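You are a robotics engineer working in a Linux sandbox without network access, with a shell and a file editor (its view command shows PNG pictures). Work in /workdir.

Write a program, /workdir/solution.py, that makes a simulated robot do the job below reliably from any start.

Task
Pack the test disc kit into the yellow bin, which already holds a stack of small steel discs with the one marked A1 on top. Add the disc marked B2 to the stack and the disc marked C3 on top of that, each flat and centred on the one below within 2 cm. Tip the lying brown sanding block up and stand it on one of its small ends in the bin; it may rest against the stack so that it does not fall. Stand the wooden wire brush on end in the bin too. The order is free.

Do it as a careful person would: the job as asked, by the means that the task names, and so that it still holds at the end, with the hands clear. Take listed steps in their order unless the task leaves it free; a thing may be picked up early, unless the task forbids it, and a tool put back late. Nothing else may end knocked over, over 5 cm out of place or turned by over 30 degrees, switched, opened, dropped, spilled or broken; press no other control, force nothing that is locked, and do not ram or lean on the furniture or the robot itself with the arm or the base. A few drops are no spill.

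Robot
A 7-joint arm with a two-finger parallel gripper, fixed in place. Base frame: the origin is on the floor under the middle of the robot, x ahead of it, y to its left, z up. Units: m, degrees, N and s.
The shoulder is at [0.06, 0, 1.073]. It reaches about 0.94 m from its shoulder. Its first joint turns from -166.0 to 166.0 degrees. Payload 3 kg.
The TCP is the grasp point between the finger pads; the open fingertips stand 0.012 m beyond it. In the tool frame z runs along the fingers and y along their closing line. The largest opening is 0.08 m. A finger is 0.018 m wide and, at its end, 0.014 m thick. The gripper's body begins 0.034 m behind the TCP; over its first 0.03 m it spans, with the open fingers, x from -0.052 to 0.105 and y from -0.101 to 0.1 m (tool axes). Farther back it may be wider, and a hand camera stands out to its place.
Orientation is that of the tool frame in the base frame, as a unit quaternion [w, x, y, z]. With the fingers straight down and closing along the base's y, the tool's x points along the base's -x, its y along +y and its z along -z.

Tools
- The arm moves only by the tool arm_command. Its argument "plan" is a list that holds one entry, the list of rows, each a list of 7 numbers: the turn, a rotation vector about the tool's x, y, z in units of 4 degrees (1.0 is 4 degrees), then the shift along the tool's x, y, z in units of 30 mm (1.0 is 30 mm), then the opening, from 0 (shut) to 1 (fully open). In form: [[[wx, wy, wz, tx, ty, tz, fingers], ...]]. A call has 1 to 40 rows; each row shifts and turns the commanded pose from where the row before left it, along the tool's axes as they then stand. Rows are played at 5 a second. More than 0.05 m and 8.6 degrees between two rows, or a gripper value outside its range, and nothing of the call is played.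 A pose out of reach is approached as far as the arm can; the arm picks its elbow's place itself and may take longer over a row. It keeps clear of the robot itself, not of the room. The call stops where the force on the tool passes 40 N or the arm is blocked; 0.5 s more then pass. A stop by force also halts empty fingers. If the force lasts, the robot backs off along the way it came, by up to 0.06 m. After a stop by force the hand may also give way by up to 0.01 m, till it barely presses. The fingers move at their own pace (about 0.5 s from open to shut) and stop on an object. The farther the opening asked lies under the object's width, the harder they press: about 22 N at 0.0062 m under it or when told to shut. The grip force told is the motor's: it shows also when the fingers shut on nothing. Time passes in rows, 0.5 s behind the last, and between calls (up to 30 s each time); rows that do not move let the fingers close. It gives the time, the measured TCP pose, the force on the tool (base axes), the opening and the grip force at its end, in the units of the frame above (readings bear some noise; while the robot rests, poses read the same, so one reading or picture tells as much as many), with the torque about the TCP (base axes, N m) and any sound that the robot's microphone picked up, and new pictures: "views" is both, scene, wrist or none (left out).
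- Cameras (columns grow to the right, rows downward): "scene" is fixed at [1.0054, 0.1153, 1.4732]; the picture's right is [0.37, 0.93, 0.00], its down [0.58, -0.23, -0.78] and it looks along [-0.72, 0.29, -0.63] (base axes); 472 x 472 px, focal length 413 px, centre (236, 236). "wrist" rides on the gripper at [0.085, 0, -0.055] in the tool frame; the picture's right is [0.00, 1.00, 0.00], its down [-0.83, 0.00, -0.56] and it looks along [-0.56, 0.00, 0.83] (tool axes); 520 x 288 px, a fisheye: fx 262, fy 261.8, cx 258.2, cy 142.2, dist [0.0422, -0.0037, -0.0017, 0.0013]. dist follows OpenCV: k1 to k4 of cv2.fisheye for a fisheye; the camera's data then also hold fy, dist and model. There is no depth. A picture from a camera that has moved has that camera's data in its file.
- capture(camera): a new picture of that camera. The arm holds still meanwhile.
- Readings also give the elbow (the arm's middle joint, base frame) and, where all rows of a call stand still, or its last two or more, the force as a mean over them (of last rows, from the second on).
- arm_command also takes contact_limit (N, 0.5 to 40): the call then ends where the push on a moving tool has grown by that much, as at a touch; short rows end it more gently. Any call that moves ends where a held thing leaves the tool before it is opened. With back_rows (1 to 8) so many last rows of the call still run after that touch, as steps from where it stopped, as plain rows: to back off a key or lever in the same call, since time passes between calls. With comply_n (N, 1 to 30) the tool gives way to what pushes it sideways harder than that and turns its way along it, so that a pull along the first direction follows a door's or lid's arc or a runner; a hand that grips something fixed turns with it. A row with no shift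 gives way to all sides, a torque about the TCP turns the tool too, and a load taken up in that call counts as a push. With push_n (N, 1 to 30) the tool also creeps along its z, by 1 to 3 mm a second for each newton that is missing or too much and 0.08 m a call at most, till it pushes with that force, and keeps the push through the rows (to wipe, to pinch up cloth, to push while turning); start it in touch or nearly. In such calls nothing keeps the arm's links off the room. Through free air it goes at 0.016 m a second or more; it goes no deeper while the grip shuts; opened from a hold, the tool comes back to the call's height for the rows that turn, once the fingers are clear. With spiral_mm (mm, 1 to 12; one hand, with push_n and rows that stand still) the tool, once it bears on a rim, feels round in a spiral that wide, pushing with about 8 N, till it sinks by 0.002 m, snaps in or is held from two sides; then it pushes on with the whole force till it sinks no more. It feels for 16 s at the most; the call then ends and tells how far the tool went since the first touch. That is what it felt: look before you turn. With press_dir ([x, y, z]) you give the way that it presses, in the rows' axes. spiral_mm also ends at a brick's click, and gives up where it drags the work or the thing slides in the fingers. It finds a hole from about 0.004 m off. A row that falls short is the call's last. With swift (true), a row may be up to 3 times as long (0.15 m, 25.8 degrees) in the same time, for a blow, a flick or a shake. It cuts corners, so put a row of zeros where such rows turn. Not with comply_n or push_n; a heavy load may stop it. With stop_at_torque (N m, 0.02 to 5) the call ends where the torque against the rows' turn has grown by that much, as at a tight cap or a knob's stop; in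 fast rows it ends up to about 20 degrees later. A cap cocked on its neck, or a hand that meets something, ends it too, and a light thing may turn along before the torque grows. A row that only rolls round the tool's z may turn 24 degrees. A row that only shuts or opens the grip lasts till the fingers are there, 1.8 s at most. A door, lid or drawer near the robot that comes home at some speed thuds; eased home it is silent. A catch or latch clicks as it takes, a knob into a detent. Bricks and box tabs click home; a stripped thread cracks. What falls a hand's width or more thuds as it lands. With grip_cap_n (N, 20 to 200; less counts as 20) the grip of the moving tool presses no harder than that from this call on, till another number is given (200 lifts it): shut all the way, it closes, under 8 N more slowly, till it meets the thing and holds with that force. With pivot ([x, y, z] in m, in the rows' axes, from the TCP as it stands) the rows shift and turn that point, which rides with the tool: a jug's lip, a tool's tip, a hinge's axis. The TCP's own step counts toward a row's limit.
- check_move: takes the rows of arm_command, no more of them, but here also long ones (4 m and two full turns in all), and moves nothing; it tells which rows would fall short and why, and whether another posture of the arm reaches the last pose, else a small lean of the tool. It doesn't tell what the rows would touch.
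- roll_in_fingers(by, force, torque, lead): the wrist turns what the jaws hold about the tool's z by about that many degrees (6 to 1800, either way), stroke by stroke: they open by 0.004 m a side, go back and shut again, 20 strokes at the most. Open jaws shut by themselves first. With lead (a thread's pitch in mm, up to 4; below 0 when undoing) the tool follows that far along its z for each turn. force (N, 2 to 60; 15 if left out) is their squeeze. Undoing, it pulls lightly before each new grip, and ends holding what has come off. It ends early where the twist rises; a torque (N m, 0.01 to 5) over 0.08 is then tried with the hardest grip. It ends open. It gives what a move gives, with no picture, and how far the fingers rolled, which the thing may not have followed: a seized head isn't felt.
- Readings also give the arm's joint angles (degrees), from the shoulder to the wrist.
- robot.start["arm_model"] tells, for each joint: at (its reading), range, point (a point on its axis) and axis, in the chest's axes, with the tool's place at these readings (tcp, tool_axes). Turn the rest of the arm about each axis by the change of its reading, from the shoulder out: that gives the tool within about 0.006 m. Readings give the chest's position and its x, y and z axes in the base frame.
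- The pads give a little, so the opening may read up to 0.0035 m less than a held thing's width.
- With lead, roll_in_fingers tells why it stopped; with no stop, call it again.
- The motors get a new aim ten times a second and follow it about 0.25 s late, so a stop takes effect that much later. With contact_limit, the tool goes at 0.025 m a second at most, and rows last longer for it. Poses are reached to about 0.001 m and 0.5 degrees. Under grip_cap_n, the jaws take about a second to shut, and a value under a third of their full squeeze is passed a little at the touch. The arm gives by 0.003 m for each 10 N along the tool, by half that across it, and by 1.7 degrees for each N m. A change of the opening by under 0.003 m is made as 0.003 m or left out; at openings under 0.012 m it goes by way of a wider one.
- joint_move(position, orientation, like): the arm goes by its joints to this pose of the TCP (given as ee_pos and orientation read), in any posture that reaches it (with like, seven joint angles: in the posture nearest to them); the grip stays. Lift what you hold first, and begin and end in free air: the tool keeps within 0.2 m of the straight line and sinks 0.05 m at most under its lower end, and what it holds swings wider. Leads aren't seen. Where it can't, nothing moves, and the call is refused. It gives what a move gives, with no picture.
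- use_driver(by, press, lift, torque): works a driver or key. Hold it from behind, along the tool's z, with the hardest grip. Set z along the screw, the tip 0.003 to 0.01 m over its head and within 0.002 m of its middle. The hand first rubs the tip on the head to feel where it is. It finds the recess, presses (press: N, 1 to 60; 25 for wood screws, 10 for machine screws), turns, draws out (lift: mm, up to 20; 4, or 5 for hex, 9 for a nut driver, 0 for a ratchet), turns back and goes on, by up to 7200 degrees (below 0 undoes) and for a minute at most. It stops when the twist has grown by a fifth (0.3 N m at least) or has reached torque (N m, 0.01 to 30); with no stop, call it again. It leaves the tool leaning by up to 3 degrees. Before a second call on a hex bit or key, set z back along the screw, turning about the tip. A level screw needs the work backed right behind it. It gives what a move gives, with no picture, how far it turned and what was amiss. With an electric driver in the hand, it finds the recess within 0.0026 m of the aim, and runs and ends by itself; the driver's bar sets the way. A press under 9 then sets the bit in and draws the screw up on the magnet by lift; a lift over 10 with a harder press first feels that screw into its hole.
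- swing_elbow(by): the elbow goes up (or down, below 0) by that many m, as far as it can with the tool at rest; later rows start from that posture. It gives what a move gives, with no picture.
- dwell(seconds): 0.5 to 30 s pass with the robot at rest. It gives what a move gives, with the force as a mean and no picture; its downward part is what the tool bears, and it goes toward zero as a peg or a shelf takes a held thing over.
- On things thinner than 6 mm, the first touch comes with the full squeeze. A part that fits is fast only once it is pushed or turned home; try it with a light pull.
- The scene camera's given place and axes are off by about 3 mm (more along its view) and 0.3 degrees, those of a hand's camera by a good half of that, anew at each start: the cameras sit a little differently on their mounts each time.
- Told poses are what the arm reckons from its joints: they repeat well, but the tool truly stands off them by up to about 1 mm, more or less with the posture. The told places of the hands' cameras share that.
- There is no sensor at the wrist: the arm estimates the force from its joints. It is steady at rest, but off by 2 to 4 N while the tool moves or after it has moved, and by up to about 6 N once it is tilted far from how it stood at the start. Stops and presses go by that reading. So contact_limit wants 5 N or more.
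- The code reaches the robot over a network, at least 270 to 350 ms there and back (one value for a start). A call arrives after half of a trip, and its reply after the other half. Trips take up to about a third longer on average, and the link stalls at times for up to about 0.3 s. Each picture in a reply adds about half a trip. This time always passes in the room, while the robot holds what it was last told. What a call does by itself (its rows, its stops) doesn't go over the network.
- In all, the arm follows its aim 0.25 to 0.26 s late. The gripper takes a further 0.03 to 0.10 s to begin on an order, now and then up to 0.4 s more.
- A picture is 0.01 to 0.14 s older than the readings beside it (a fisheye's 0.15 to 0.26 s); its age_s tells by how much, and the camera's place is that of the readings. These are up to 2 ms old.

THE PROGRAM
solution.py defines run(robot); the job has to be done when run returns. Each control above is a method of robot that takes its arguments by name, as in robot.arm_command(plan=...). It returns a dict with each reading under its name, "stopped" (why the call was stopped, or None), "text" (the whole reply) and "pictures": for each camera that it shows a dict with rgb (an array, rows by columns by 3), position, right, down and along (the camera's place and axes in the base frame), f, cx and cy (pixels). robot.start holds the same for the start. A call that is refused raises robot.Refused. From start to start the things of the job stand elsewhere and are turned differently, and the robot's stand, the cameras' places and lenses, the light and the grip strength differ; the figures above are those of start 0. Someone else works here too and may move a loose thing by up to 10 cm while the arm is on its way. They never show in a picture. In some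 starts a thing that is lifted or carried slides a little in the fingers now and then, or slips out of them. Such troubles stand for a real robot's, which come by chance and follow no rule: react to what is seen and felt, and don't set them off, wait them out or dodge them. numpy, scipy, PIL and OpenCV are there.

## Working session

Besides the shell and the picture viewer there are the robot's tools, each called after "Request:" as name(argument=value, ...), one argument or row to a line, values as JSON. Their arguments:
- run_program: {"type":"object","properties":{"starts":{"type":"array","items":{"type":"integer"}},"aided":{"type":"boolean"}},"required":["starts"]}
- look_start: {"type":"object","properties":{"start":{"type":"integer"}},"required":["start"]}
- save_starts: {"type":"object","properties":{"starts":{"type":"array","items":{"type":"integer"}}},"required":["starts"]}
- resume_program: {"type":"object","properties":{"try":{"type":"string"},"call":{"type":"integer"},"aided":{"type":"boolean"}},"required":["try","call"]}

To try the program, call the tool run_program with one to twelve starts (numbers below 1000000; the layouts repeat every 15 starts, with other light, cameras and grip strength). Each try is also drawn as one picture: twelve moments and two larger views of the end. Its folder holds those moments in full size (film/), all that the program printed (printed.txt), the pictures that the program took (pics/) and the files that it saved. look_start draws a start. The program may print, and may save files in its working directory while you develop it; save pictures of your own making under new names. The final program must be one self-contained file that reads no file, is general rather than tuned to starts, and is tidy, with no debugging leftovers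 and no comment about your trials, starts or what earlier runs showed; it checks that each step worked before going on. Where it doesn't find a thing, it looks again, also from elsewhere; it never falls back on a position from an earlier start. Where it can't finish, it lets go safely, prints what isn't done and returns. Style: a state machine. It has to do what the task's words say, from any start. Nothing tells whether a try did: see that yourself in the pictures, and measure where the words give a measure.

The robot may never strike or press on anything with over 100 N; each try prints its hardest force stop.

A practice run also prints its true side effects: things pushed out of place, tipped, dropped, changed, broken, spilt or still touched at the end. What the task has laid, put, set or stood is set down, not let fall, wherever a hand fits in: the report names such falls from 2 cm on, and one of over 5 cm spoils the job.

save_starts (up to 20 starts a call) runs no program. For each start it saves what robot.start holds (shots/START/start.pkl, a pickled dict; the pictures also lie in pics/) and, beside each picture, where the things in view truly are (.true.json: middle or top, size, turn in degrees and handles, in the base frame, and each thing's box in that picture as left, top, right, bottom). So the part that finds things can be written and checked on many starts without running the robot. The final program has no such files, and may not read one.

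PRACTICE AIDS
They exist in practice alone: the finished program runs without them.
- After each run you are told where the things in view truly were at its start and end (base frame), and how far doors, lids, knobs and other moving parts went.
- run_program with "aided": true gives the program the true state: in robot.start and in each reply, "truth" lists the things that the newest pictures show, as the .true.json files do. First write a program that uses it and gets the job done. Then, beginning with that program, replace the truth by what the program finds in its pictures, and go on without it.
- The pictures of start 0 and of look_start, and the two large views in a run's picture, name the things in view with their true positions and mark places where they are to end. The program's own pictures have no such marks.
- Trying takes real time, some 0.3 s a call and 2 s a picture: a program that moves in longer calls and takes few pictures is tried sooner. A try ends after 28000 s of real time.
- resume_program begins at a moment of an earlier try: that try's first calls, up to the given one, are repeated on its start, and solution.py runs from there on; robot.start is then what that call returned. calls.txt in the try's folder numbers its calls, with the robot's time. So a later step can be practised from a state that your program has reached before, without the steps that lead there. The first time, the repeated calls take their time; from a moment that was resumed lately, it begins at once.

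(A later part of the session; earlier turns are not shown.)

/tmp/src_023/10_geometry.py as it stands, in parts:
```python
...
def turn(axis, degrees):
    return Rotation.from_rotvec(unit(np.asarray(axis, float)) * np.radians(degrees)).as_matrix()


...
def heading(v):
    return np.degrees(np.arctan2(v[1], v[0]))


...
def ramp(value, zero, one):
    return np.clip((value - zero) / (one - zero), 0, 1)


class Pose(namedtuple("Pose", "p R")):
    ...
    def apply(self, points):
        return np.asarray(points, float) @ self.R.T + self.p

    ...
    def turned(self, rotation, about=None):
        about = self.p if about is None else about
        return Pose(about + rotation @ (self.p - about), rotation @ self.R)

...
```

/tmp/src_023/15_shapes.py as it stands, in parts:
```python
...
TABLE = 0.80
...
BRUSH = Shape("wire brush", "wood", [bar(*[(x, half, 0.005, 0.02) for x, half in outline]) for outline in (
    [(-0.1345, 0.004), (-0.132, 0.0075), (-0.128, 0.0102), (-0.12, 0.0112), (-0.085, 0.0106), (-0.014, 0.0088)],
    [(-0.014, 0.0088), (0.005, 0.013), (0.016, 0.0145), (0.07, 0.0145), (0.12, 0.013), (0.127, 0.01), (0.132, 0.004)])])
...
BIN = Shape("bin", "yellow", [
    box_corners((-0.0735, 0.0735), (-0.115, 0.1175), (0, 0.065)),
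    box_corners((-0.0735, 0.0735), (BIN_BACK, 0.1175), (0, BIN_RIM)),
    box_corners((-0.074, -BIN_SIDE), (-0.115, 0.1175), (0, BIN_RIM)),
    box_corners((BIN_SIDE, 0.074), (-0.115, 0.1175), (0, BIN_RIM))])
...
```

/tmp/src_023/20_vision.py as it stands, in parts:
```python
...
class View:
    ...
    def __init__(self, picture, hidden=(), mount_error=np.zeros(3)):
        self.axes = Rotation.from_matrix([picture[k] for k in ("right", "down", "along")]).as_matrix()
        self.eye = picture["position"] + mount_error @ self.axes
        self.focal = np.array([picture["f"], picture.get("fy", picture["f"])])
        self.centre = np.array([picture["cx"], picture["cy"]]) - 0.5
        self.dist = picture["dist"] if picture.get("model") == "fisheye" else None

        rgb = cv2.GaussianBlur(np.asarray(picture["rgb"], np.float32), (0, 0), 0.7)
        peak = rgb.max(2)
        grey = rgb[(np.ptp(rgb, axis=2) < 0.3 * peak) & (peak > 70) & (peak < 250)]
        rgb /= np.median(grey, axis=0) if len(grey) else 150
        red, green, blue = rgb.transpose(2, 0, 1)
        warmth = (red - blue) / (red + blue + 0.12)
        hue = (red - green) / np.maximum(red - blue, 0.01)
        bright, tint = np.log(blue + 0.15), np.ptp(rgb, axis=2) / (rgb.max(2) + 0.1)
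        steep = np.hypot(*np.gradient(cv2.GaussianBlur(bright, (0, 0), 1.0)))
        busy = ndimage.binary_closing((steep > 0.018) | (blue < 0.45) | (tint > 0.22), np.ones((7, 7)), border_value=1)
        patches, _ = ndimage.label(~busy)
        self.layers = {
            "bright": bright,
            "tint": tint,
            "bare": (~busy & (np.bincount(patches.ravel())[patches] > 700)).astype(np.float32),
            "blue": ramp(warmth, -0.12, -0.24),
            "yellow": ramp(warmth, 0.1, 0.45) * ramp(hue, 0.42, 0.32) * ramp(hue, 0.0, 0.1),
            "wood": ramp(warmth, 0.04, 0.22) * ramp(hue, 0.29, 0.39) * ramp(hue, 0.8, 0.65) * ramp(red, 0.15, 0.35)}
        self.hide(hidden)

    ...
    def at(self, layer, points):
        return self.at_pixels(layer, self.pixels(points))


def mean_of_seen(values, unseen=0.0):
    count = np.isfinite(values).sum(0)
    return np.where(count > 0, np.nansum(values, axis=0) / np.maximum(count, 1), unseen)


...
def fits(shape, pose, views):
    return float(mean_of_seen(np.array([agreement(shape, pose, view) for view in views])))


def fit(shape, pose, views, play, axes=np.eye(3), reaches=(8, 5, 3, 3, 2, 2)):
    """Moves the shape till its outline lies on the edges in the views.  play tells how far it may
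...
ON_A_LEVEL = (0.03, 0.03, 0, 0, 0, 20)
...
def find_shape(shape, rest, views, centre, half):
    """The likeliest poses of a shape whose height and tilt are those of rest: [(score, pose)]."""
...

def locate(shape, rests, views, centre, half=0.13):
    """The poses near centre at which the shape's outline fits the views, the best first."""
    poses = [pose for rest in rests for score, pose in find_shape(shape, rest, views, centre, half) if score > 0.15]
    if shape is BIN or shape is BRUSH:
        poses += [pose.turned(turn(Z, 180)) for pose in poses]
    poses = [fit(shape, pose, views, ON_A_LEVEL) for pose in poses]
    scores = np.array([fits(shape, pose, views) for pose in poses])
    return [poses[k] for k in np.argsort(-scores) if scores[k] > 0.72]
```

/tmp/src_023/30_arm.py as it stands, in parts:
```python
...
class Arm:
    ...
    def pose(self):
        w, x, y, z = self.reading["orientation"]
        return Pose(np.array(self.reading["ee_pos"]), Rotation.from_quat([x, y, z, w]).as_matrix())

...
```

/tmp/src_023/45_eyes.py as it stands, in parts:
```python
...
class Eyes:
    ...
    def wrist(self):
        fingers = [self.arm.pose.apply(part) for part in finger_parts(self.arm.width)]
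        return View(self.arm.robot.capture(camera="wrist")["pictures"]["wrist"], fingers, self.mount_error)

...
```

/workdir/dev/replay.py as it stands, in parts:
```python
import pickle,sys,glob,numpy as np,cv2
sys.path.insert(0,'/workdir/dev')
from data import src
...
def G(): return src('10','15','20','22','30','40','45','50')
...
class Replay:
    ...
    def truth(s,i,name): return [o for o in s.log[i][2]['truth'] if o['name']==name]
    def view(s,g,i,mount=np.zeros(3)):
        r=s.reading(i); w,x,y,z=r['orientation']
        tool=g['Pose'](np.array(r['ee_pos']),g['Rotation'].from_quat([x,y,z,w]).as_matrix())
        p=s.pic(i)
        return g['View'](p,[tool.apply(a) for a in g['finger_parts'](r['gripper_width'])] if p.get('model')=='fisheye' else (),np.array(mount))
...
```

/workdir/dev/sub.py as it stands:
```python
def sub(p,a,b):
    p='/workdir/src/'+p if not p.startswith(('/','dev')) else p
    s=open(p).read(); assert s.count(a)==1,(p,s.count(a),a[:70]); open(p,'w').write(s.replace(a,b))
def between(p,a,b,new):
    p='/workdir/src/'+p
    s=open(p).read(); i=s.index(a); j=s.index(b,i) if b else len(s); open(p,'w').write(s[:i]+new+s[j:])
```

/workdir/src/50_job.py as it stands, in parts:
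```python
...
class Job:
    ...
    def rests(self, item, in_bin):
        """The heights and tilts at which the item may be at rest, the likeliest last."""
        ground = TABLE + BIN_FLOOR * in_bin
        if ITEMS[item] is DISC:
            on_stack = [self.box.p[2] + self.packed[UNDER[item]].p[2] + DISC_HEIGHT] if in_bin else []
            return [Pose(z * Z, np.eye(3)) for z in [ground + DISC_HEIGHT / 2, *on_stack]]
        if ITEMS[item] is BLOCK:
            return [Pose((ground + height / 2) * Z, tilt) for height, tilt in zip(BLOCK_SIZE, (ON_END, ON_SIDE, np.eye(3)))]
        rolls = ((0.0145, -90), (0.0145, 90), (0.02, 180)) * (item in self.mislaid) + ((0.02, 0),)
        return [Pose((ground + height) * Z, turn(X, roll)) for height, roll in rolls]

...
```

Request:
run_program(
  starts=[0,1,2,3,4,5,6,8,9,10,13],
  aided=true,
)

```text
start 0: the program ran to its end; ended at 237 s after 121 calls; force stops 0; side effects: none; picture: runs/024_start0/film.png
truly, at the start (base frame, m): steel test disc middle [0.44, 0.745, 0.81], turned 133.0 degrees; steel test disc middle [0.109, 0.595, 0.874], turned 89.0 degrees; steel test disc middle [0.327, 0.554, 0.81], turned -151.0 degrees; sanding block middle [0.578, 0.247, 0.815], turned -180.0 degrees; parts bin middle [0.11, 0.665, 0.862], turned 179.0 degrees; wire brush middle [0.528, 0.513, 0.82], turned -157.0 degrees; steel test disc middle [0.109, 0.595, 0.854], turned 89.0 degrees; steel test disc middle [0.109, 0.595, 0.834], turned 89.0 degrees
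truly, at the end (base frame, m): steel test disc middle [0.108, 0.594, 0.894], turned -123.0 degrees; steel test disc middle [0.109, 0.595, 0.874], turned 89.0 degrees; steel test disc middle [0.108, 0.596, 0.914], turned -92.0 degrees; sanding block middle [0.578, 0.247, 0.815], turned -180.0 degrees; parts bin middle [0.11, 0.665, 0.862], turned 179.0 degrees; wire brush middle [0.528, 0.513, 0.82], turned -157.0 degrees; steel test disc middle [0.109, 0.595, 0.854], turned 89.0 degrees; steel test disc middle [0.109, 0.595, 0.834], turned 89.0 degrees; steel test disc middle [0.109, 0.595, 0.814], turned 89.0 degrees; kitchen scale tare button middle [0.289, 0.777, 0.819], slid to -0.0 (shut 0.0, open 0.002); kitchen scale middle [0.311, 0.877, 0.809], turned -45.0 degrees
truly, parts that move: kitchen scale tare button slides from 0 (shut) to 2 (open) mm: -0 at the start, -0 to -0 on the way, -0 at the end
B2: could not get at it, or it has moved
B2: slipped out of the fingers
C3: slipped out of the fingers
packed ['A1', 'B2', 'C3']

start 1: the program ran to its end; ended at 255 s after 135 calls; force stops 0; side effects: none; picture: runs/024_start1/film.png
truly, at the start (base frame, m): steel test disc middle [0.553, 0.393, 0.81], turned -88.0 degrees; steel test disc middle [0.246, 0.505, 0.874], turned -30.0 degrees; steel test disc middle [0.42, 0.593, 0.81], turned -101.0 degrees; sanding block middle [0.427, 0.273, 0.815], turned 175.0 degrees; parts bin middle [0.307, 0.47, 0.862], turned 60.0 degrees; wire brush middle [0.643, 0.569, 0.82], turned 143.0 degrees; steel test disc middle [0.246, 0.505, 0.854], turned -30.0 degrees; steel test disc middle [0.247, 0.505, 0.834], turned -30.0 degrees; steel test disc middle [0.247, 0.505, 0.814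], turned -30.0 degrees
truly, at the end (base frame, m): steel test disc middle [0.246, 0.505, 0.894], turned -113.0 degrees; steel test disc middle [0.246, 0.505, 0.874], turned -30.0 degrees; steel test disc middle [0.42, 0.593, 0.81], turned -101.0 degrees; sanding block middle [0.334, 0.455, 0.859], turned -30.0 degrees; parts bin middle [0.307, 0.47, 0.862], turned 60.0 degrees; wire brush middle [0.643, 0.569, 0.82], turned 143.0 degrees; steel test disc middle [0.247, 0.505, 0.854], turned -30.0 degrees; steel test disc middle [0.247, 0.505, 0.834], turned -30.0 degrees; steel test disc middle [0.247, 0.505, 0.814], turned -30.0 degrees; kitchen scale tare button middle [0.36, 0.707, 0.819], slid to -0.0 (shut 0.0, open 0.002); kitchen scale middle [0.382, 0.806, 0.809], turned -45.0 degrees
truly, parts that move: kitchen scale tare button slides from 0 (shut) to 2 (open) mm: -0 at the start, -0 to -0 on the way, -0 at the end
B2: slipped out of the fingers
block: slipped out of the fingers
packed ['A1', 'B2', 'block']

start 2: the program ran to its end; ended at 129 s after 61 calls; force stops 0; side effects: none; picture: runs/024_start2/film.png
truly, at the start (base frame, m): steel test disc middle [0.6, 0.241, 0.81], turned -169.0 degrees; steel test disc middle [0.305, 0.508, 0.874], turned 145.0 degrees; steel test disc middle [0.45, 0.627, 0.81], turned 29.0 degrees; sanding block middle [0.406, 0.27, 0.815], turned 16.0 degrees; parts bin middle [0.248, 0.548, 0.862], turned -125.0 degrees; wire brush middle [0.58, 0.473, 0.82], turned -134.0 degrees; steel test disc middle [0.305, 0.508, 0.854], turned 145.0 degrees; steel test disc middle [0.305, 0.508, 0.834], turned 145.0 degrees; steel test disc middle [0.305, 0.508, 0.814], turned 145.0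 degrees
truly, at the end (base frame, m): steel test disc middle [0.6, 0.241, 0.81], turned -169.0 degrees; steel test disc middle [0.305, 0.508, 0.874], turned 145.0 degrees; steel test disc middle [0.45, 0.627, 0.81], turned 29.0 degrees; sanding block middle [0.406, 0.27, 0.815], turned 16.0 degrees; parts bin middle [0.248, 0.548, 0.862], turned -125.0 degrees; wire brush middle [0.36, 0.533, 0.937], turned 141.0 degrees; steel test disc middle [0.305, 0.508, 0.854], turned 145.0 degrees; steel test disc middle [0.305, 0.508, 0.834], turned 145.0 degrees; steel test disc middle [0.305, 0.508, 0.814], turned 145.0 degrees; kitchen scale tare button middle [0.324, 0.671, 0.819], slid to -0.0 (shut 0.0, open 0.002)
truly, parts that move: kitchen scale tare button slides from 0 (shut) to 2 (open) mm: -0 at the start, -0 to -0 on the way, -0 at the end
brush: slipped out of the fingers
packed ['A1', 'brush']

start 3: the program ran to its end; ended at 123 s after 56 calls; force stops 0; side effects: wire brush was dropped, not set down; picture: runs/024_start3/film.png
truly, at the start (base frame, m): steel test disc middle [0.561, 0.408, 0.81], turned -159.0 degrees; steel test disc middle [0.207, 0.51, 0.874], turned -35.0 degrees; steel test disc middle [0.388, 0.578, 0.81], turned -82.0 degrees; sanding block middle [0.527, 0.166, 0.815], turned -8.0 degrees; parts bin middle [0.264, 0.47, 0.862], turned 55.0 degrees; wire brush middle [0.555, 0.527, 0.82], turned -42.0 degrees
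truly, at the end (base frame, m): steel test disc middle [0.561, 0.408, 0.81], turned -159.0 degrees; steel test disc middle [0.207, 0.51, 0.874], turned -35.0 degrees; steel test disc middle [0.388, 0.578, 0.81], turned -83.0 degrees; sanding block middle [0.527, 0.166, 0.815], turned -8.0 degrees; parts bin middle [0.264, 0.469, 0.862], turned 55.0 degrees; wire brush middle [0.409, 0.48, 0.814], turned -59.0 degrees; steel test disc middle [0.207, 0.51, 0.854], turned -35.0 degrees; steel test disc middle [0.207, 0.51, 0.834], turned -35.0 degrees; steel test disc middle [0.207, 0.51, 0.814], turned -35.0 degrees; kitchen scale tare button middle [0.254, 0.671, 0.819], slid to -0.0 (shut 0.0, open 0.002); lid middle [0.551, 0.75, 0.904], turned -57.0 degrees; kitchen scale middle [0.275, 0.771, 0.809], turned -45.0 degrees; lid middle [0.636, 0.665, 0.904], turned -37.0 degrees; tool steel powder jar middle [0.551, 0.75, 0.854], turned -57.0 degrees; stainless steel powder jar middle [0.636, 0.665, 0.854], turned -37.0 degrees; sponge middle [0.693, 0.524, 0.816]
truly, parts that move: kitchen scale tare button slides from 0 (shut) to 2 (open) mm: -0 at the start, -0 to -0 on the way, -0 at the end; mould cleaner bottle trigger turns from 0 (shut) to 20 (open) degrees: -0 at the start, -0 to -0 on the way, -0 at the end
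brush: slipped out of the fingers
brush: no room for the hand
brush: the hand met something
brush: no room for the hand
packed ['A1']

start 4: the program ran to its end; ended at 110 s after 56 calls; force stops 0; side effects: wire brush was dropped, not set down; picture: runs/024_start4/film.png
truly, at the start (base frame, m): steel test disc middle [0.424, 0.241, 0.81], turned 3.0 degrees; steel test disc middle [0.184, 0.495, 0.874], turned -45.0 degrees; steel test disc middle [0.323, 0.549, 0.81], turned 83.0 degrees; sanding block middle [0.604, 0.157, 0.815], turned 5.0 degrees; parts bin middle [0.233, 0.445, 0.862], turned 45.0 degrees; wire brush middle [0.555, 0.527, 0.82], turned -42.0 degrees
truly, at the end (base frame, m): steel test disc middle [0.424, 0.241, 0.81], turned 3.0 degrees; steel test disc middle [0.184, 0.495, 0.874], turned -45.0 degrees; steel test disc middle [0.323, 0.549, 0.81], turned 83.0 degrees; sanding block middle [0.604, 0.157, 0.815], turned 5.0 degrees; parts bin middle [0.233, 0.445, 0.862], turned 45.0 degrees; wire brush middle [0.331, 0.506, 0.827], turned -43.0 degrees; steel test disc middle [0.184, 0.495, 0.854], turned -45.0 degrees; steel test disc middle [0.184, 0.495, 0.834], turned -45.0 degrees; kitchen scale tare button middle [0.254, 0.671, 0.819], slid to -0.0 (shut 0.0, open 0.002); kitchen scale middle [0.276, 0.771, 0.809], turned -45.0 degrees; lid middle [0.552, 0.75, 0.904], turned -57.0 degrees; tool steel powder jar middle [0.552, 0.75, 0.854], turned -57.0 degrees; lid middle [0.636, 0.665, 0.904], turned -37.0 degrees; stainless steel powder jar middle [0.636, 0.665, 0.854], turned -37.0 degrees; steel parts dish middle [0.431, 0.926, 0.821], turned -45.0 degrees
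truly, parts that move: kitchen scale tare button slides from 0 (shut) to 2 (open) mm: -0 at the start, -0 to -0 on the way, -0 at the end
brush: slipped out of the fingers
brush: no room for the hand
brush: no room for the hand
brush: could not get at it
packed ['A1']

start 5: the program ran to its end; ended at 316 s after 151 calls; force stops 0; side effects: none; picture: runs/024_start5/film.png
truly, at the start (base frame, m): steel test disc middle [0.499, 0.301, 0.81], turned 52.0 degrees; steel test disc middle [0.238, 0.558, 0.874], turned -138.0 degrees; steel test disc middle [0.431, 0.727, 0.81], turned 37.0 degrees; sanding block middle [0.404, 0.182, 0.815], turned 95.0 degrees; parts bin middle [0.185, 0.512, 0.862], turned -48.0 degrees; wire brush middle [0.549, 0.472, 0.82], turned -45.0 degrees; steel test disc middle [0.238, 0.558, 0.854], turned -138.0 degrees; steel test disc middle [0.237, 0.558, 0.834], turned -138.0 degrees; steel test disc middle [0.237, 0.558, 0.814], turned -138.0 degrees
truly, at the end (base frame, m): steel test disc middle [0.499, 0.301, 0.81], turned 52.0 degrees; steel test disc middle [0.238, 0.558, 0.874], turned -138.0 degrees; steel test disc middle [0.431, 0.727, 0.81], turned 37.0 degrees; sanding block middle [0.161, 0.493, 0.859], turned 46.0 degrees; parts bin middle [0.185, 0.512, 0.862], turned -48.0 degrees; wire brush middle [0.226, 0.617, 0.937], turned -137.0 degrees; steel test disc middle [0.238, 0.558, 0.854], turned -138.0 degrees; steel test disc middle [0.237, 0.558, 0.834], turned -138.0 degrees; steel test disc middle [0.237, 0.558, 0.814], turned -138.0 degrees; kitchen scale tare button middle [0.254, 0.671, 0.819], slid to -0.0 (shut 0.0, open 0.002)
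truly, parts that move: kitchen scale tare button slides from 0 (shut) to 2 (open) mm: -0 at the start, -0 to -0 on the way, -0 at the end
block: drawn into the open
block: slipped out of the fingers
brush: slipped out of the fingers
packed ['A1', 'block', 'brush']

start 6: the program ran to its end; ended at 92 s after 40 calls; force stops 0; side effects: none; picture: runs/024_start6/film.png
truly, at the start (base frame, m): steel test disc middle [0.485, 0.475, 0.81], turned 143.0 degrees; steel test disc middle [0.209, 0.467, 0.874], turned 112.0 degrees; steel test disc middle [0.361, 0.602, 0.81], turned 18.0 degrees; sanding block middle [0.406, 0.331, 0.815], turned -20.0 degrees; parts bin middle [0.182, 0.532, 0.862], turned -158.0 degrees; wire brush middle [0.617, 0.405, 0.82], turned 47.0 degrees
truly, at the end (base frame, m): steel test disc middle [0.485, 0.475, 0.81], turned 143.0 degrees; steel test disc middle [0.209, 0.467, 0.874], turned 112.0 degrees; steel test disc middle [0.361, 0.602, 0.81], turned 18.0 degrees; sanding block middle [0.406, 0.331, 0.815], turned -20.0 degrees; parts bin middle [0.182, 0.532, 0.862], turned -158.0 degrees; wire brush middle [0.267, 0.458, 0.937], turned 110.0 degrees; steel test disc middle [0.209, 0.467, 0.854], turned 112.0 degrees; steel test disc middle [0.209, 0.467, 0.834], turned 112.0 degrees; steel test disc middle [0.209, 0.467, 0.814], turned 112.0 degrees
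truly, parts that move: kitchen scale tare button slides from 0 (shut) to 2 (open) mm: -0 at the start, -0 to -0 on the way, -0 at the end; mould cleaner bottle trigger turns from 0 (shut) to 20 (open) degrees: -0 at the start, -0 to -0 on the way, -0 at the end
packed ['A1', 'brush']

start 8: the program ran to its end; ended at 166 s after 73 calls; force stops 0; side effects: none; picture: runs/024_start8/film.png
truly, at the start (base frame, m): steel test disc middle [0.596, 0.475, 0.81], turned 98.0 degrees; steel test disc middle [0.307, 0.575, 0.874], turned 165.0 degrees; steel test disc middle [0.466, 0.7, 0.81], turned 138.0 degrees; sanding block middle [0.455, 0.378, 0.815], turned 163.0 degrees; parts bin middle [0.239, 0.593, 0.862], turned -105.0 degrees; wire brush middle [0.638, 0.586, 0.82], turned 124.0 degrees
truly, at the end (base frame, m): steel test disc middle [0.596, 0.475, 0.81], turned 98.0 degrees; steel test disc middle [0.307, 0.575, 0.874], turned 165.0 degrees; steel test disc middle [0.466, 0.7, 0.81], turned 138.0 degrees; sanding block middle [0.455, 0.378, 0.815], turned 163.0 degrees; parts bin middle [0.239, 0.593, 0.862], turned -105.0 degrees; wire brush middle [0.349, 0.618, 0.937], turned 164.0 degrees; steel test disc middle [0.307, 0.575, 0.854], turned 165.0 degrees; steel test disc middle [0.307, 0.575, 0.834], turned 165.0 degrees; steel test disc middle [0.307, 0.575, 0.814], turned 165.0 degrees; kitchen scale tare button middle [0.324, 0.742, 0.819], slid to -0.0 (shut 0.0, open 0.002)
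truly, parts that move: kitchen scale tare button slides from 0 (shut) to 2 (open) mm: -0 at the start, -0 to -0 on the way, -0 at the end; mould cleaner bottle trigger turns from 0 (shut) to 20 (open) degrees: -0 at the start, -0 to -0 on the way, -0 at the end
brush: could not get at it, or it has moved
brush: slipped out of the fingers
packed ['A1', 'brush']

start 9: the program ran to its end; ended at 110 s after 53 calls; force stops 0; side effects: none; picture: runs/024_start9/film.png
truly, at the start (base frame, m): steel test disc middle [0.571, -0.021, 0.81], turned -84.0 degrees; steel test disc middle [0.538, 0.409, 0.874], turned -130.0 degrees; steel test disc middle [0.709, 0.176, 0.81], turned 92.0 degrees; sanding block middle [0.483, -0.14, 0.815], turned 89.0 degrees; parts bin middle [0.493, 0.356, 0.862], turned -40.0 degrees; wire brush middle [0.758, -0.062, 0.82], turned -79.0 degrees
truly, at the end (base frame, m): steel test disc middle [0.571, -0.021, 0.81], turned -84.0 degrees; steel test disc middle [0.538, 0.409, 0.874], turned -130.0 degrees; steel test disc middle [0.709, 0.176, 0.81], turned 92.0 degrees; sanding block middle [0.483, -0.14, 0.815], turned 89.0 degrees; parts bin middle [0.493, 0.356, 0.862], turned -40.0 degrees; wire brush middle [0.519, 0.466, 0.936], turned -132.0 degrees; steel test disc middle [0.538, 0.409, 0.854], turned -130.0 degrees; steel test disc middle [0.538, 0.409, 0.834], turned -130.0 degrees; steel test disc middle [0.538, 0.409, 0.814], turned -130.0 degrees; kitchen scale tare button middle [0.704, 0.295, 0.819], slid to -0.0 (shut 0.0, open 0.002); kitchen scale middle [0.79, 0.35, 0.809], turned -90.0 degrees
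truly, parts that move: kitchen scale tare button slides from 0 (shut) to 2 (open) mm: -0 at the start, -0 to -0 on the way, -0 at the end
brush: could not get at it, or it has moved
packed ['A1', 'brush']

start 10: the program ran to its end; ended at 129 s after 58 calls; force stops 0; side effects: none; picture: runs/024_start10/film.png
truly, at the start (base frame, m): steel test disc middle [0.506, 0.327, 0.81], turned -159.0 degrees; steel test disc middle [0.02, 0.717, 0.874], turned -45.0 degrees; steel test disc middle [0.303, 0.484, 0.81], turned 140.0 degrees; sanding block middle [0.44, 0.175, 0.815], turned 124.0 degrees; parts bin middle [0.069, 0.668, 0.862], turned 45.0 degrees; wire brush middle [0.486, 0.714, 0.82], turned -25.0 degrees
truly, at the end (base frame, m): steel test disc middle [0.506, 0.327, 0.81], turned -159.0 degrees; steel test disc middle [0.02, 0.717, 0.874], turned -45.0 degrees; steel test disc middle [0.303, 0.484, 0.81], turned 140.0 degrees; sanding block middle [0.44, 0.175, 0.815], turned 124.0 degrees; parts bin middle [0.069, 0.668, 0.862], turned 45.0 degrees; wire brush middle [-0.035, 0.703, 0.937], turned -43.0 degrees; steel test disc middle [0.02, 0.717, 0.854], turned -45.0 degrees; steel test disc middle [0.02, 0.717, 0.834], turned -45.0 degrees; steel test disc middle [0.02, 0.717, 0.814], turned -45.0 degrees; kitchen scale tare button middle [0.254, 0.742, 0.819], slid to -0.0 (shut 0.0, open 0.002); kitchen scale middle [0.276, 0.841, 0.809], turned -45.0 degrees
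truly, parts that move: kitchen scale tare button slides from 0 (shut) to 2 (open) mm: -0 at the start, -0 to -0 on the way, -0 at the end
brush: slipped out of the fingers
packed ['A1', 'brush']

start 13: the program ran to its end; ended at 101 s after 50 calls; force stops 0; side effects: wire brush was dropped, not set down; picture: runs/024_start13/film.png
truly, at the start (base frame, m): steel test disc middle [0.614, 0.43, 0.81], turned -111.0 degrees; steel test disc middle [0.198, 0.511, 0.874], turned -21.0 degrees; steel test disc middle [0.42, 0.684, 0.81], turned 121.0 degrees; sanding block middle [0.44, 0.342, 0.815], turned -95.0 degrees; parts bin middle [0.264, 0.486, 0.862], turned 69.0 degrees; wire brush middle [0.626, 0.598, 0.82], turned -42.0 degrees; steel test disc middle [0.198, 0.511, 0.854], turned -21.0 degrees; steel test disc middle [0.198, 0.511, 0.834], turned -21.0 degrees; steel test disc middle [0.198, 0.511, 0.814], turned -21.0 degrees
truly, at the end (base frame, m): steel test disc middle [0.614, 0.43, 0.81], turned -111.0 degrees; steel test disc middle [0.198, 0.511, 0.874], turned -21.0 degrees; steel test disc middle [0.42, 0.684, 0.81], turned 121.0 degrees; sanding block middle [0.44, 0.342, 0.815], turned -95.0 degrees; parts bin middle [0.264, 0.486, 0.862], turned 69.0 degrees; wire brush middle [0.416, 0.53, 0.814], turned -65.0 degrees; steel test disc middle [0.198, 0.511, 0.854], turned -21.0 degrees; steel test disc middle [0.198, 0.511, 0.834], turned -21.0 degrees; steel test disc middle [0.198, 0.511, 0.814], turned -21.0 degrees; kitchen scale tare button middle [0.324, 0.742, 0.819], slid to -0.0 (shut 0.0, open 0.002); kitchen scale middle [0.346, 0.842, 0.809], turned -45.0 degrees; lid middle [0.622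, 0.82, 0.904], turned -57.0 degrees
truly, parts that move: kitchen scale tare button slides from 0 (shut) to 2 (open) mm: -0 at the start, -0 to -0 on the way, -0 at the end
brush: slipped out of the fingers
brush: no room for the hand
brush: no room for the hand
brush: no room for the hand
packed ['A1']
```

```bash
cd /workdir; for s in 3 4 13 10 5 9 6; do echo == $s; grep -v "None" runs/024_start$s/trace.txt | grep -v " block " | cut -c1-190; done; python - <<'EOF'
import cv2,glob,numpy as np
ims=[]
for s in (3,4,13):
    f=sorted(glob.glob(f'/workdir/runs/024_start{s}/pics/*wrist.png'))
    ims+= [cv2.imread(f[-3]),cv2.imread(f[-4])]
cv2.imwrite('/tmp/a.png',np.vstack([np.hstack(ims[i:i+2]) for i in (0,2,4)]))
EOF
```

```text
== 3
13 t=26 brush FIND -> PLAN miss [-0.7, 0.9, 0.0] tilt 0 w 0.0799 wir1.00 wir0.65
17 t=32 brush PLAN -> GRASP miss [-0.6, 0.7, 0.0] tilt 0 w 0.0799 cost 1.74 crowd 0.60 lean 15 held [-0.21  1.  ] 
24 t=56 brush GRASP -> LIFT miss [0.5, 0.4, 0.0] tilt 0 w 0.0227 wir1.00 wir1.00
DROP at [0.493 0.417 1.194]
    26 SOUND
28 t=70 brush LIFT -> CHOOSE miss [117.0, -92.6, 279.1] tilt 83 slid [0. 0. 0.] [0. 0. 0.] w 0.0499 
31 t=74 brush FIND -> PLAN miss [3.3, 2.6, 0.5] tilt 83 w 0.0797 wir0.62 wir0.00 wir0.00 wir0.47 wir0.52
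35 t=80 brush PLAN -> CHOOSE miss [3.1, 1.8, 0.5] tilt 83 w 0.0797 
37 t=84 brush FIND -> PLAN miss [2.0, 3.7, 0.5] tilt 83 w 0.0797 wir0.63 wir0.01 wir0.01 wir0.52 wir0.69
41 t=91 brush PLAN -> GRASP miss [1.6, 4.2, 0.5] tilt 83 w 0.0797 cost 2.13 crowd 1.71 lean 0 held [0. 0.] 
    46 arm_command STOP stopped in row 10: the force on the tool changed by as much  [0.459, 0.385, 0.8364] [0.1, 0.1, 1.8] 0.0497
49 t=112 brush GRASP -> CHOOSE miss [1.5, 4.4, 0.5] tilt 83 w 0.0499 wir0.92
52 t=116 brush FIND -> PLAN miss [1.3, 5.0, 0.5] tilt 83 w 0.0797 wir0.62 wir0.01 wir0.01 wir0.56 wir0.61
56 t=122 brush PLAN -> CHOOSE miss [1.4, 4.8, 0.5] tilt 83 w 0.0797 
56 t=122 brush FINISH -> END  
real 237
== 4
13 t=26 brush FIND -> PLAN miss [-1.0, 0.6, 0.0] tilt 0 w 0.08 wir1.00 wir0.62
17 t=31 brush PLAN -> GRASP miss [-0.8, 0.7, 0.0] tilt 0 w 0.08 cost 1.09 crowd 0.11 lean 0 held [-0.21  1.  ] 
24 t=53 brush GRASP -> LIFT miss [0.5, 0.3, 0.0] tilt 0 w 0.0226 wir1.00 wir0.95
26 t=60 brush LIFT -> CARRY miss [-2.7, 3.3, 3.0] tilt 61 slid [11.1 -0.8  1. ] [0.3 4.1 0.8] w 0.0226 wir0.68
DROP at [0.403 0.462 1.195]
    29 SOUND
31 t=70 brush CARRY -> CHOOSE miss [97.2, -66.9, 261.9] tilt 87 slid [11.1 -0.8  1. ] [0.3 4.1 0.8] w 0.0499 
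34 t=74 brush FIND -> PLAN miss [-17.4, -16.0, -12.5] tilt 87 w 0.08 wir0.69 wir0.13 wir0.10 wir0.55 wir0.57
38 t=79 brush PLAN -> CHOOSE miss [-15.9, -16.3, -12.5] tilt 87 w 0.08 
40 t=82 brush FIND -> PLAN miss [-6.7, 10.0, -12.5] tilt 87 w 0.08 wir0.65 wir0.00 wir0.23 wir0.51 wir0.69
44 t=87 brush PLAN -> CHOOSE miss [-3.9, 7.0, -12.5] tilt 87 w 0.08 
46 t=90 brush FIND -> PLAN miss [-7.4, 9.6, -12.5] tilt 87 w 0.08 wir0.68 wir0.00 wir0.00 wir0.51 wir0.62
50 t=96 brush PLAN -> DRAG miss [-4.0, 6.6, -12.5] tilt 87 w 0.08 cost 6.27 crowd 2.11 lean 0 held [ 0. -0.] 
54 t=108 brush DRAG -> CHOOSE  wir0.00
56 t=110 brush FINISH -> END  
real 230
== 13
13 t=27 brush FIND -> PLAN miss [-2.8, 0.1, 0.0] tilt 0 w 0.0799 wir1.00 wir0.61
17 t=33 brush PLAN -> GRASP miss [-2.8, -0.2, 0.0] tilt 0 w 0.0799 cost 1.22 crowd 0.04 lean 15 held [-0.29 -1.  ] 
24 t=53 brush GRASP -> LIFT miss [-3.6, -0.1, 0.0] tilt 0 w 0.0234 wir1.00 wir1.00
26 t=62 brush LIFT -> CARRY miss [-4.2, 2.0, -1.4] tilt 57 slid [-1.9  0.2  1.5] [0.3 1.9 0.5] w 0.0224 wir1.00
DROP at [0.447 0.439 1.196]
    29 SOUND
31 t=72 brush CARRY -> CHOOSE miss [60.9, -120.3, 277.1] tilt 83 slid [-1.9  0.2  1.5] [0.3 1.9 0.5] w 0.0502 
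34 t=75 brush FIND -> PLAN miss [-23.2, -6.5, 0.5] tilt 83 w 0.0799 wir0.60 wir0.08 wir0.19 wir0.46 wir0.52
38 t=81 brush PLAN -> CHOOSE miss [-23.6, -6.9, 0.5] tilt 83 w 0.0799 
40 t=84 brush FIND -> PLAN miss [-22.3, -9.5, 0.5] tilt 83 w 0.0799 wir0.60 wir0.04 wir0.01 wir0.50 wir0.58
44 t=90 brush PLAN -> CHOOSE miss [-22.4, -9.9, 0.5] tilt 83 w 0.0799 
46 t=94 brush FIND -> PLAN miss [-22.1, -9.9, 0.5] tilt 83 w 0.0799 wir0.57 wir0.23 wir0.22 wir0.50 wir0.57
50 t=100 brush PLAN -> CHOOSE miss [-22.3, -10.0, 0.5] tilt 83 w 0.0799 
50 t=100 brush FINISH -> END  
real 220
== 10
13 t=27 brush FIND -> PLAN miss [-1.2, 1.5, 0.0] tilt 0 w 0.08 wir1.00 wir0.66
17 t=31 brush PLAN -> GRASP miss [-1.3, 1.1, 0.0] tilt 0 w 0.08 cost 2.01 crowd 0.11 lean 15 held [-0.29 -1.  ] 
24 t=51 brush GRASP -> LIFT miss [-5.2, 1.4, 0.0] tilt 0 w 0.0234 wir1.00 wir1.00
DROP at [0.424 0.552 1.196]
    26 SOUND
28 t=64 brush LIFT -> CHOOSE miss [84.8, -9.3, 267.8] tilt 0 slid [0. 0. 0.] [0. 0. 0.] w 0.0502 
31 t=67 brush FIND -> PLAN miss [-1.4, 1.3, 0.0] tilt 0 w 0.08 wir1.00 wir0.60 wir0.00 wir0.43 wir0.59
35 t=72 brush PLAN -> GRASP miss [-2.1, 1.0, 0.0] tilt 0 w 0.08 cost 2.62 crowd 0.74 lean 21 held [-0.29 -1.  ] 
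42 t=93 brush GRASP -> LIFT miss [-4.3, 0.4, 0.0] tilt 0 w 0.0237 wir1.00 wir1.00
44 t=101 brush LIFT -> CARRY miss [-5.7, 1.6, 2.3] tilt 68 slid [-20.   -0.4 -10.1] [ 0.2 -8.9 -0. ] w 0.0227 wir0.96
47 t=108 brush CARRY -> SET_DOWN miss [1.6, -1.7, 5.1] tilt 98 slid [-18.6  -0.1  -9.4] [ 0.3 -8.6  0.2] w 0.0227 wir0.97 AIM 1.00 0.47 [-1.1 -0.7]
    50 arm_command STOP stopped in row 11: the force on the tool changed by as much  [-0.0568, 0.7279, 1.0469] [-0.4, 1.8, 1.3] 0.0227
52 t=122 brush SET_DOWN -> CHECK  foot [-48.   87.4   8.8] back 9.6
58 t=128 brush CHECK -> CHOOSE brush [-52.0, 98.0, 138.0] [-0.8, -1.6, 0.8] tilt 99 foot [-49.2  85.2   5.8] back 10.7 wir0.92 wir0.55 wir0.91 wir0.92 wir0.92
58 t=128 brush FINISH -> END  
real 267
== 5
    24 arm_command STOP stopped in row 6: the force on the tool changed by as much a [0.4029, 0.1814, 0.842] [-1.9, -0.5, -0.4] 0.0549
DROP at [0.331 0.3   1.03 ]
    47 SOUND
    70 arm_command STOP stopped in row 7: the force on the tool changed by as much a [0.3206, 0.3154, 0.8845] [-2.6, 0.3, 0.3] 0.0616
    95 arm_command STOP stopped in row 7: the force on the tool changed by as much a [0.1628, 0.4913, 0.9014] [-1.6, -0.4, 0.0] 0.0297
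106 t=211 brush FIND -> PLAN miss [-1.2, -0.6, 0.0] tilt 0 w 0.0795 wir1.00 wir0.60
110 t=217 brush PLAN -> GRASP miss [-1.3, -0.4, 0.0] tilt 0 w 0.0795 cost 0.38 crowd 0.00 lean 0 held [-0.29 -1.  ] 
117 t=237 brush GRASP -> LIFT miss [-1.8, 1.7, 0.0] tilt 0 w 0.0227 wir1.00 wir1.00
DROP at [0.548 0.426 1.158]
    119 SOUND
121 t=249 brush LIFT -> CHOOSE miss [-2.9, -69.6, 236.0] tilt 0 slid [0. 0. 0.] [0. 0. 0.] w 0.0496 
124 t=253 brush FIND -> PLAN miss [-1.2, -0.8, 0.0] tilt 0 w 0.0795 wir1.00 wir0.70 wir0.00 wir0.48 wir0.56
128 t=260 brush PLAN -> GRASP miss [-1.2, -0.4, 0.0] tilt 0 w 0.0795 cost 0.63 crowd 0.07 lean 15 held [-0.29 -1.  ] 
135 t=281 brush GRASP -> LIFT miss [-2.6, 1.3, 0.0] tilt 0 w 0.0235 wir1.00 wir0.89
137 t=289 brush LIFT -> CARRY miss [-3.2, 4.1, 0.4] tilt 60 slid [-6.4  1.1 -1.6] [-0.5 -1.   0.5] w 0.0227 wir0.96
140 t=295 brush CARRY -> SET_DOWN miss [-0.8, -1.9, 4.9] tilt 99 slid [-5.1  1.2 -2.6] [-0.5 -1.7  1.1] w 0.0227 wir0.73 AIM 1.00 0.64 [-1.1 -1.3]
    143 arm_command STOP stopped in row 12: the force on the tool changed by as much  [0.2451, 0.6346, 1.0472] [-3.9, 1.6, -1.8] 0.0227
145 t=309 brush SET_DOWN -> CHECK  foot [-49.5  85.5   9.3] back 9.4
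151 t=315 brush CHECK -> CHOOSE brush [-51.0, 98.0, 136.0] [-1.4, -1.9, -0.7] tilt 100 foot [-51.4  82.8   4.6] back 12.2 wir0.94 wir0.93 wir0.93 wir0.93 wir0.94
151 t=315 brush FINISH -> END  
real 617
== 9
13 t=24 brush FIND -> PLAN miss [0.1, 0.3, 0.0] tilt 0 w 0.0799 wir1.00 wir0.58
17 t=29 brush PLAN -> GRASP miss [-0.2, 0.6, 0.0] tilt 0 w 0.0799 cost 0.75 crowd 0.03 lean 0 held [-0.09 -1.  ] 
21 t=40 brush GRASP -> CHOOSE miss [12.8, -83.4, 0.0] tilt 0 w 0.05 wir0.56
26 t=47 brush FIND -> PLAN miss [0.2, -0.5, 0.0] tilt 0 w 0.0799 wir1.00 wir0.61
30 t=53 brush PLAN -> GRASP miss [-0.1, 0.9, 0.0] tilt 0 w 0.0799 cost 2.43 crowd 1.71 lean 0 held [-0.09 -1.  ] 
37 t=73 brush GRASP -> LIFT miss [-0.4, 1.7, 0.0] tilt 0 w 0.0227 wir0.99 wir0.99
39 t=80 brush LIFT -> CARRY miss [-0.0, -1.6, 4.3] tilt 57 slid [ 4.  -0.2  3.3] [ 0.5  4.7 -0.2] w 0.023 wir1.00
42 t=87 brush CARRY -> SET_DOWN miss [-1.4, -2.0, 6.4] tilt 102 slid [-2.7 -0.6  0.1] [0.8 2.5 0.3] w 0.0227 wir0.99 AIM 0.90 0.58 [-0.7  0.7]
    45 arm_command STOP stopped in row 11: the force on the tool changed by as much  [0.539, 0.4898, 1.0475] [-0.8, 0.6, -1.8] 0.0227
47 t=102 brush SET_DOWN -> CHECK  foot [-52.1  84.   10.7] back 9.9
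53 t=109 brush CHECK -> CHOOSE brush [-52.0, 98.0, 138.0] [-1.8, -2.4, 1.9] tilt 102 foot [-52.5  80.6   6.5] back 13.0 wir0.92 wir0.91 wir0.91 wir0.91 wir0.92
53 t=109 brush FINISH -> END  
real 227
== 6
13 t=26 brush FIND -> PLAN miss [1.4, -0.4, 0.0] tilt 0 w 0.0801 wir1.00 wir0.58
17 t=32 brush PLAN -> GRASP miss [1.3, -0.5, 0.0] tilt 0 w 0.0801 cost 1.49 crowd 0.19 lean 0 held [-0.09 -1.  ] 
24 t=55 brush GRASP -> LIFT miss [-0.7, -0.3, 0.0] tilt 0 w 0.0227 wir1.00 wir0.99
26 t=63 brush LIFT -> CARRY miss [-3.1, -3.4, 2.2] tilt 61 slid [-9.1  0.7  1.1] [-0.1 -1.2  0.7] w 0.0227 wir0.96
29 t=69 brush CARRY -> SET_DOWN miss [0.5, 1.2, 4.5] tilt 99 slid [-8.4 -0.1 -0.7] [-0.4 -1.3  0.6] w 0.0227 wir1.00 AIM 0.88 0.53 [-2.3  1.3]
    32 arm_command STOP stopped in row 10: the force on the tool changed by as much  [0.2786, 0.4305, 1.0485] [0.3, -0.8, 1.0] 0.0227
34 t=84 brush SET_DOWN -> CHECK  foot [-50.9  84.9  10.4] back 9.7
40 t=91 brush CHECK -> CHOOSE brush [-52.0, 101.0, 137.0] [1.5, 0.9, 0.0] tilt 101 foot [-50.7  86.5   5.2] back 11.7 wir0.46 wir0.43 wir0.47 wir0.47 wir0.86
40 t=91 brush FINISH -> END  
real 188
```

View /tmp/a.png

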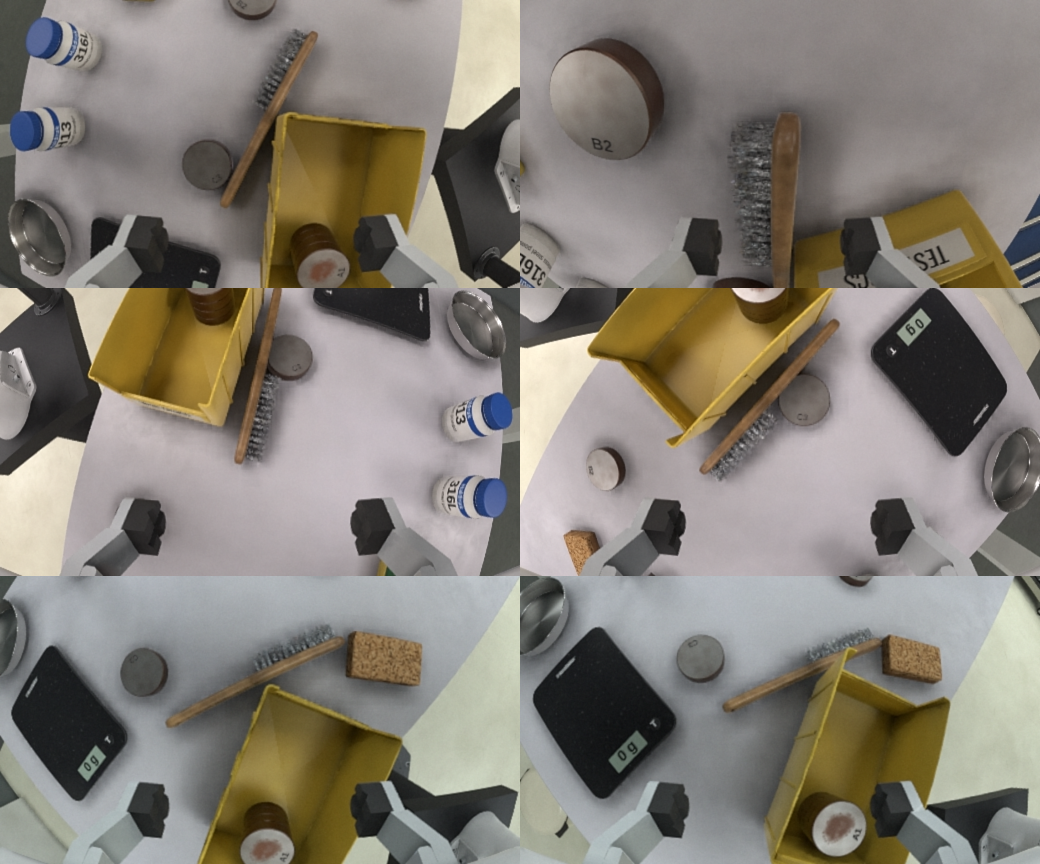

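```bash
cd /workdir; cat > /tmp/p4.py <<'EOF'
import sys; sys.path.insert(0,'/workdir/dev')
from sub import *
sub('20_vision.py','''            "tint": tint,
''','''            "tint": tint,
            "rough": ramp(cv2.GaussianBlur(steep, (0, 0), 2.0), 0.015, 0.04) * ramp(tint, 0.35, 0.2),
''')
between('20_vision.py','def locate(',None,'''def locate(shape, rests, views, centre, half=0.13):
    """The poses near centre at which the shape's outline fits the views, the best first."""
    poses = [pose for rest in rests for score, pose in find_shape(shape, rest, views, centre, half) if score > 0.15]
    if shape is BIN or shape is BRUSH:
        poses += [pose.turned(turn(Z, 180), pose.apply(0.0125 * Z)) for pose in poses]
    poses = [fit(shape, pose, views, ON_A_LEVEL) for pose in poses]
    scores = [(fits(shape, pose, views), pose) for pose in poses]
    return [pose for score, pose in sorted(scores, key=lambda a: -a[0] - bristly(shape, a[1], views)) if score > 0.72]
''')
sub('20_vision.py','def locate(','''def bristly(shape, pose, views):
    """How well bristles show where a brush at this pose has them (0 to 0.3)."""
    if shape is not BRUSH:
        return 0
    points = pose.apply(np.linspace([0.025, 0, -0.011], [0.115, 0, -0.011], 20))
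    return 0.3 * mean_of_seen(np.concatenate([view.at("rough", points) for view in views]))


def locate(''')
sub('50_job.py','((0.0145, -90), (0.0145, 90), (0.02, 180))','((0.013, -83), (0.013, 83), (0.02, 180))')
EOF
python /tmp/p4.py; cat > /tmp/t2.py <<'EOF'
import sys; sys.path.insert(0,'/workdir/dev')
from replay import *
import re
g=G(); globals().update({k:g[k] for k in 'Pose turn X Y Z BRUSH fit fits heading locate bristly TABLE'.split()})
rests=[Pose((TABLE+h)*Z,turn(X,r)) for h,r in ((0.013, -83), (0.013, 83), (0.02, 180),(0.02,0))]
for run,idx in [('024_start3',(30,36,51)),('024_start4',(33,39,45)),('024_start13',(33,39,45)),('024_start10',(30,)),('024_start5',(123,))]:
    r=Replay(run); tr=open(f'/workdir/runs/{run}/trace.txt').read()
    mount=np.array(re.search(r'mount \[(.*?)\]',tr)[1].split(),float)/1000
    for i in idx:
        t=r.truth(i,'wire brush')[0]; v=r.view(g,i,mount)
        P=locate(BRUSH,rests,[v],np.array(t['centre']))
        print(run,i,t['centre'],t['yaw'],t['tilt'])
        for p in P[:4]: print('    ',np.round(1000*(p.p-t['centre'])),'yaw %.0f roll %.0f fit %.2f br %.2f'%(heading(p.R[:,0]),np.degrees(np.arctan2(p.R[2,1],p.R[2,2])),fits(BRUSH,p,[v]),bristly(BRUSH,p,[v])))
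EOF
python /tmp/t2.py
```

```text
024_start3 30 [0.409, 0.48, 0.814] -59.0 83
     [ 2.  2. -1.] yaw -58 roll 83 fit 0.98 br 0.29
     [ 1.  4. -1.] yaw 122 roll -83 fit 1.00 br 0.00
     [-20. -13.  -1.] yaw -56 roll -83 fit 0.85 br 0.06
     [-15. -20.  -1.] yaw 124 roll 83 fit 0.81 br 0.00
024_start3 36 [0.409, 0.48, 0.814] -59.0 83
     [ 3.  1. -1.] yaw -58 roll 83 fit 1.00 br 0.27
     [-19. -10.  -1.] yaw 122 roll 83 fit 1.00 br 0.26
     [ 2.  3. -1.] yaw 122 roll -83 fit 1.00 br 0.14
     [-18. -12.  -1.] yaw -57 roll -83 fit 0.99 br 0.02
024_start3 51 [0.409, 0.48, 0.814] -59.0 83
     [ 2.  3. -1.] yaw -57 roll 83 fit 1.00 br 0.28
     [-20.  -9.  -1.] yaw 123 roll 83 fit 1.00 br 0.18
     [ 1.  5. -1.] yaw 123 roll -83 fit 0.99 br 0.09
     [-18. -11.  -1.] yaw -57 roll -83 fit 0.99 br 0.03
024_start4 33 [0.331, 0.506, 0.827] -43.0 87
     [ -1.   2. -14.] yaw -42 roll 83 fit 1.00 br 0.29
     [-17. -16. -14.] yaw -42 roll -83 fit 1.00 br 0.15
     [ -3.   4. -14.] yaw 138 roll -83 fit 0.99 br 0.11
     [-19. -14. -14.] yaw 138 roll 83 fit 0.99 br 0.02
024_start4 39 [0.331, 0.506, 0.827] -43.0 87
     [ -5.   8. -14.] yaw -42 roll 83 fit 0.98 br 0.23
     [-22.  -9. -14.] yaw 138 roll 83 fit 0.98 br 0.17
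     [ -5.   9. -14.] yaw 138 roll -83 fit 0.99 br 0.09
     [-22.  -9. -14.] yaw -42 roll -83 fit 0.99 br 0.07
024_start4 45 [0.331, 0.506, 0.827] -43.0 87
     [ -6.   8. -14.] yaw -42 roll 83 fit 0.98 br 0.25
     [-22. -10. -14.] yaw -42 roll -83 fit 0.98 br 0.14
     [-22. -10. -14.] yaw 138 roll 83 fit 0.99 br 0.11
     [ -8.   9. -14.] yaw 138 roll -83 fit 0.99 br 0.09
024_start13 33 [0.416, 0.53, 0.814] -65.0 83
     [-0.  2. -1.] yaw -64 roll 83 fit 1.00 br 0.30
     [-1.  4. -1.] yaw 116 roll -83 fit 1.00 br 0.10
     [-23.  -6.  -1.] yaw 116 roll 83 fit 0.99 br 0.06
     [-22.  -9.  -1.] yaw -64 roll -83 fit 0.99 br 0.05
024_start13 39 [0.416, 0.53, 0.814] -65.0 83
     [ 0.  1. -1.] yaw -64 roll 83 fit 1.00 br 0.28
     [-22.  -9.  -1.] yaw -64 roll -83 fit 1.00 br 0.04
     [-1.  4. -1.] yaw 116 roll -83 fit 1.00 br 0.01
     [-23.  -7.  -1.] yaw 116 roll 83 fit 1.00 br 0.01
024_start13 45 [0.416, 0.53, 0.814] -65.0 83
     [ 0.  1. -1.] yaw -64 roll 83 fit 1.00 br 0.27
     [-22. -10.  -1.] yaw -64 roll -83 fit 1.00 br 0.03
     [-23.  -7.  -1.] yaw 116 roll 83 fit 1.00 br 0.02
     [-1.  3. -1.] yaw 116 roll -83 fit 1.00 br 0.00
024_start10 30 [0.335, 0.583, 0.82] -15.0 0
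     [-1.  1.  0.] yaw -16 roll 0 fit 1.00 br 0.00
024_start5 123 [0.52, 0.527, 0.82] -61.0 0
     [-1. -1.  0.] yaw -61 roll 0 fit 1.00 br 0.00
     [13.  9. -7.] yaw 121 roll -83 fit 0.72 br 0.00
```

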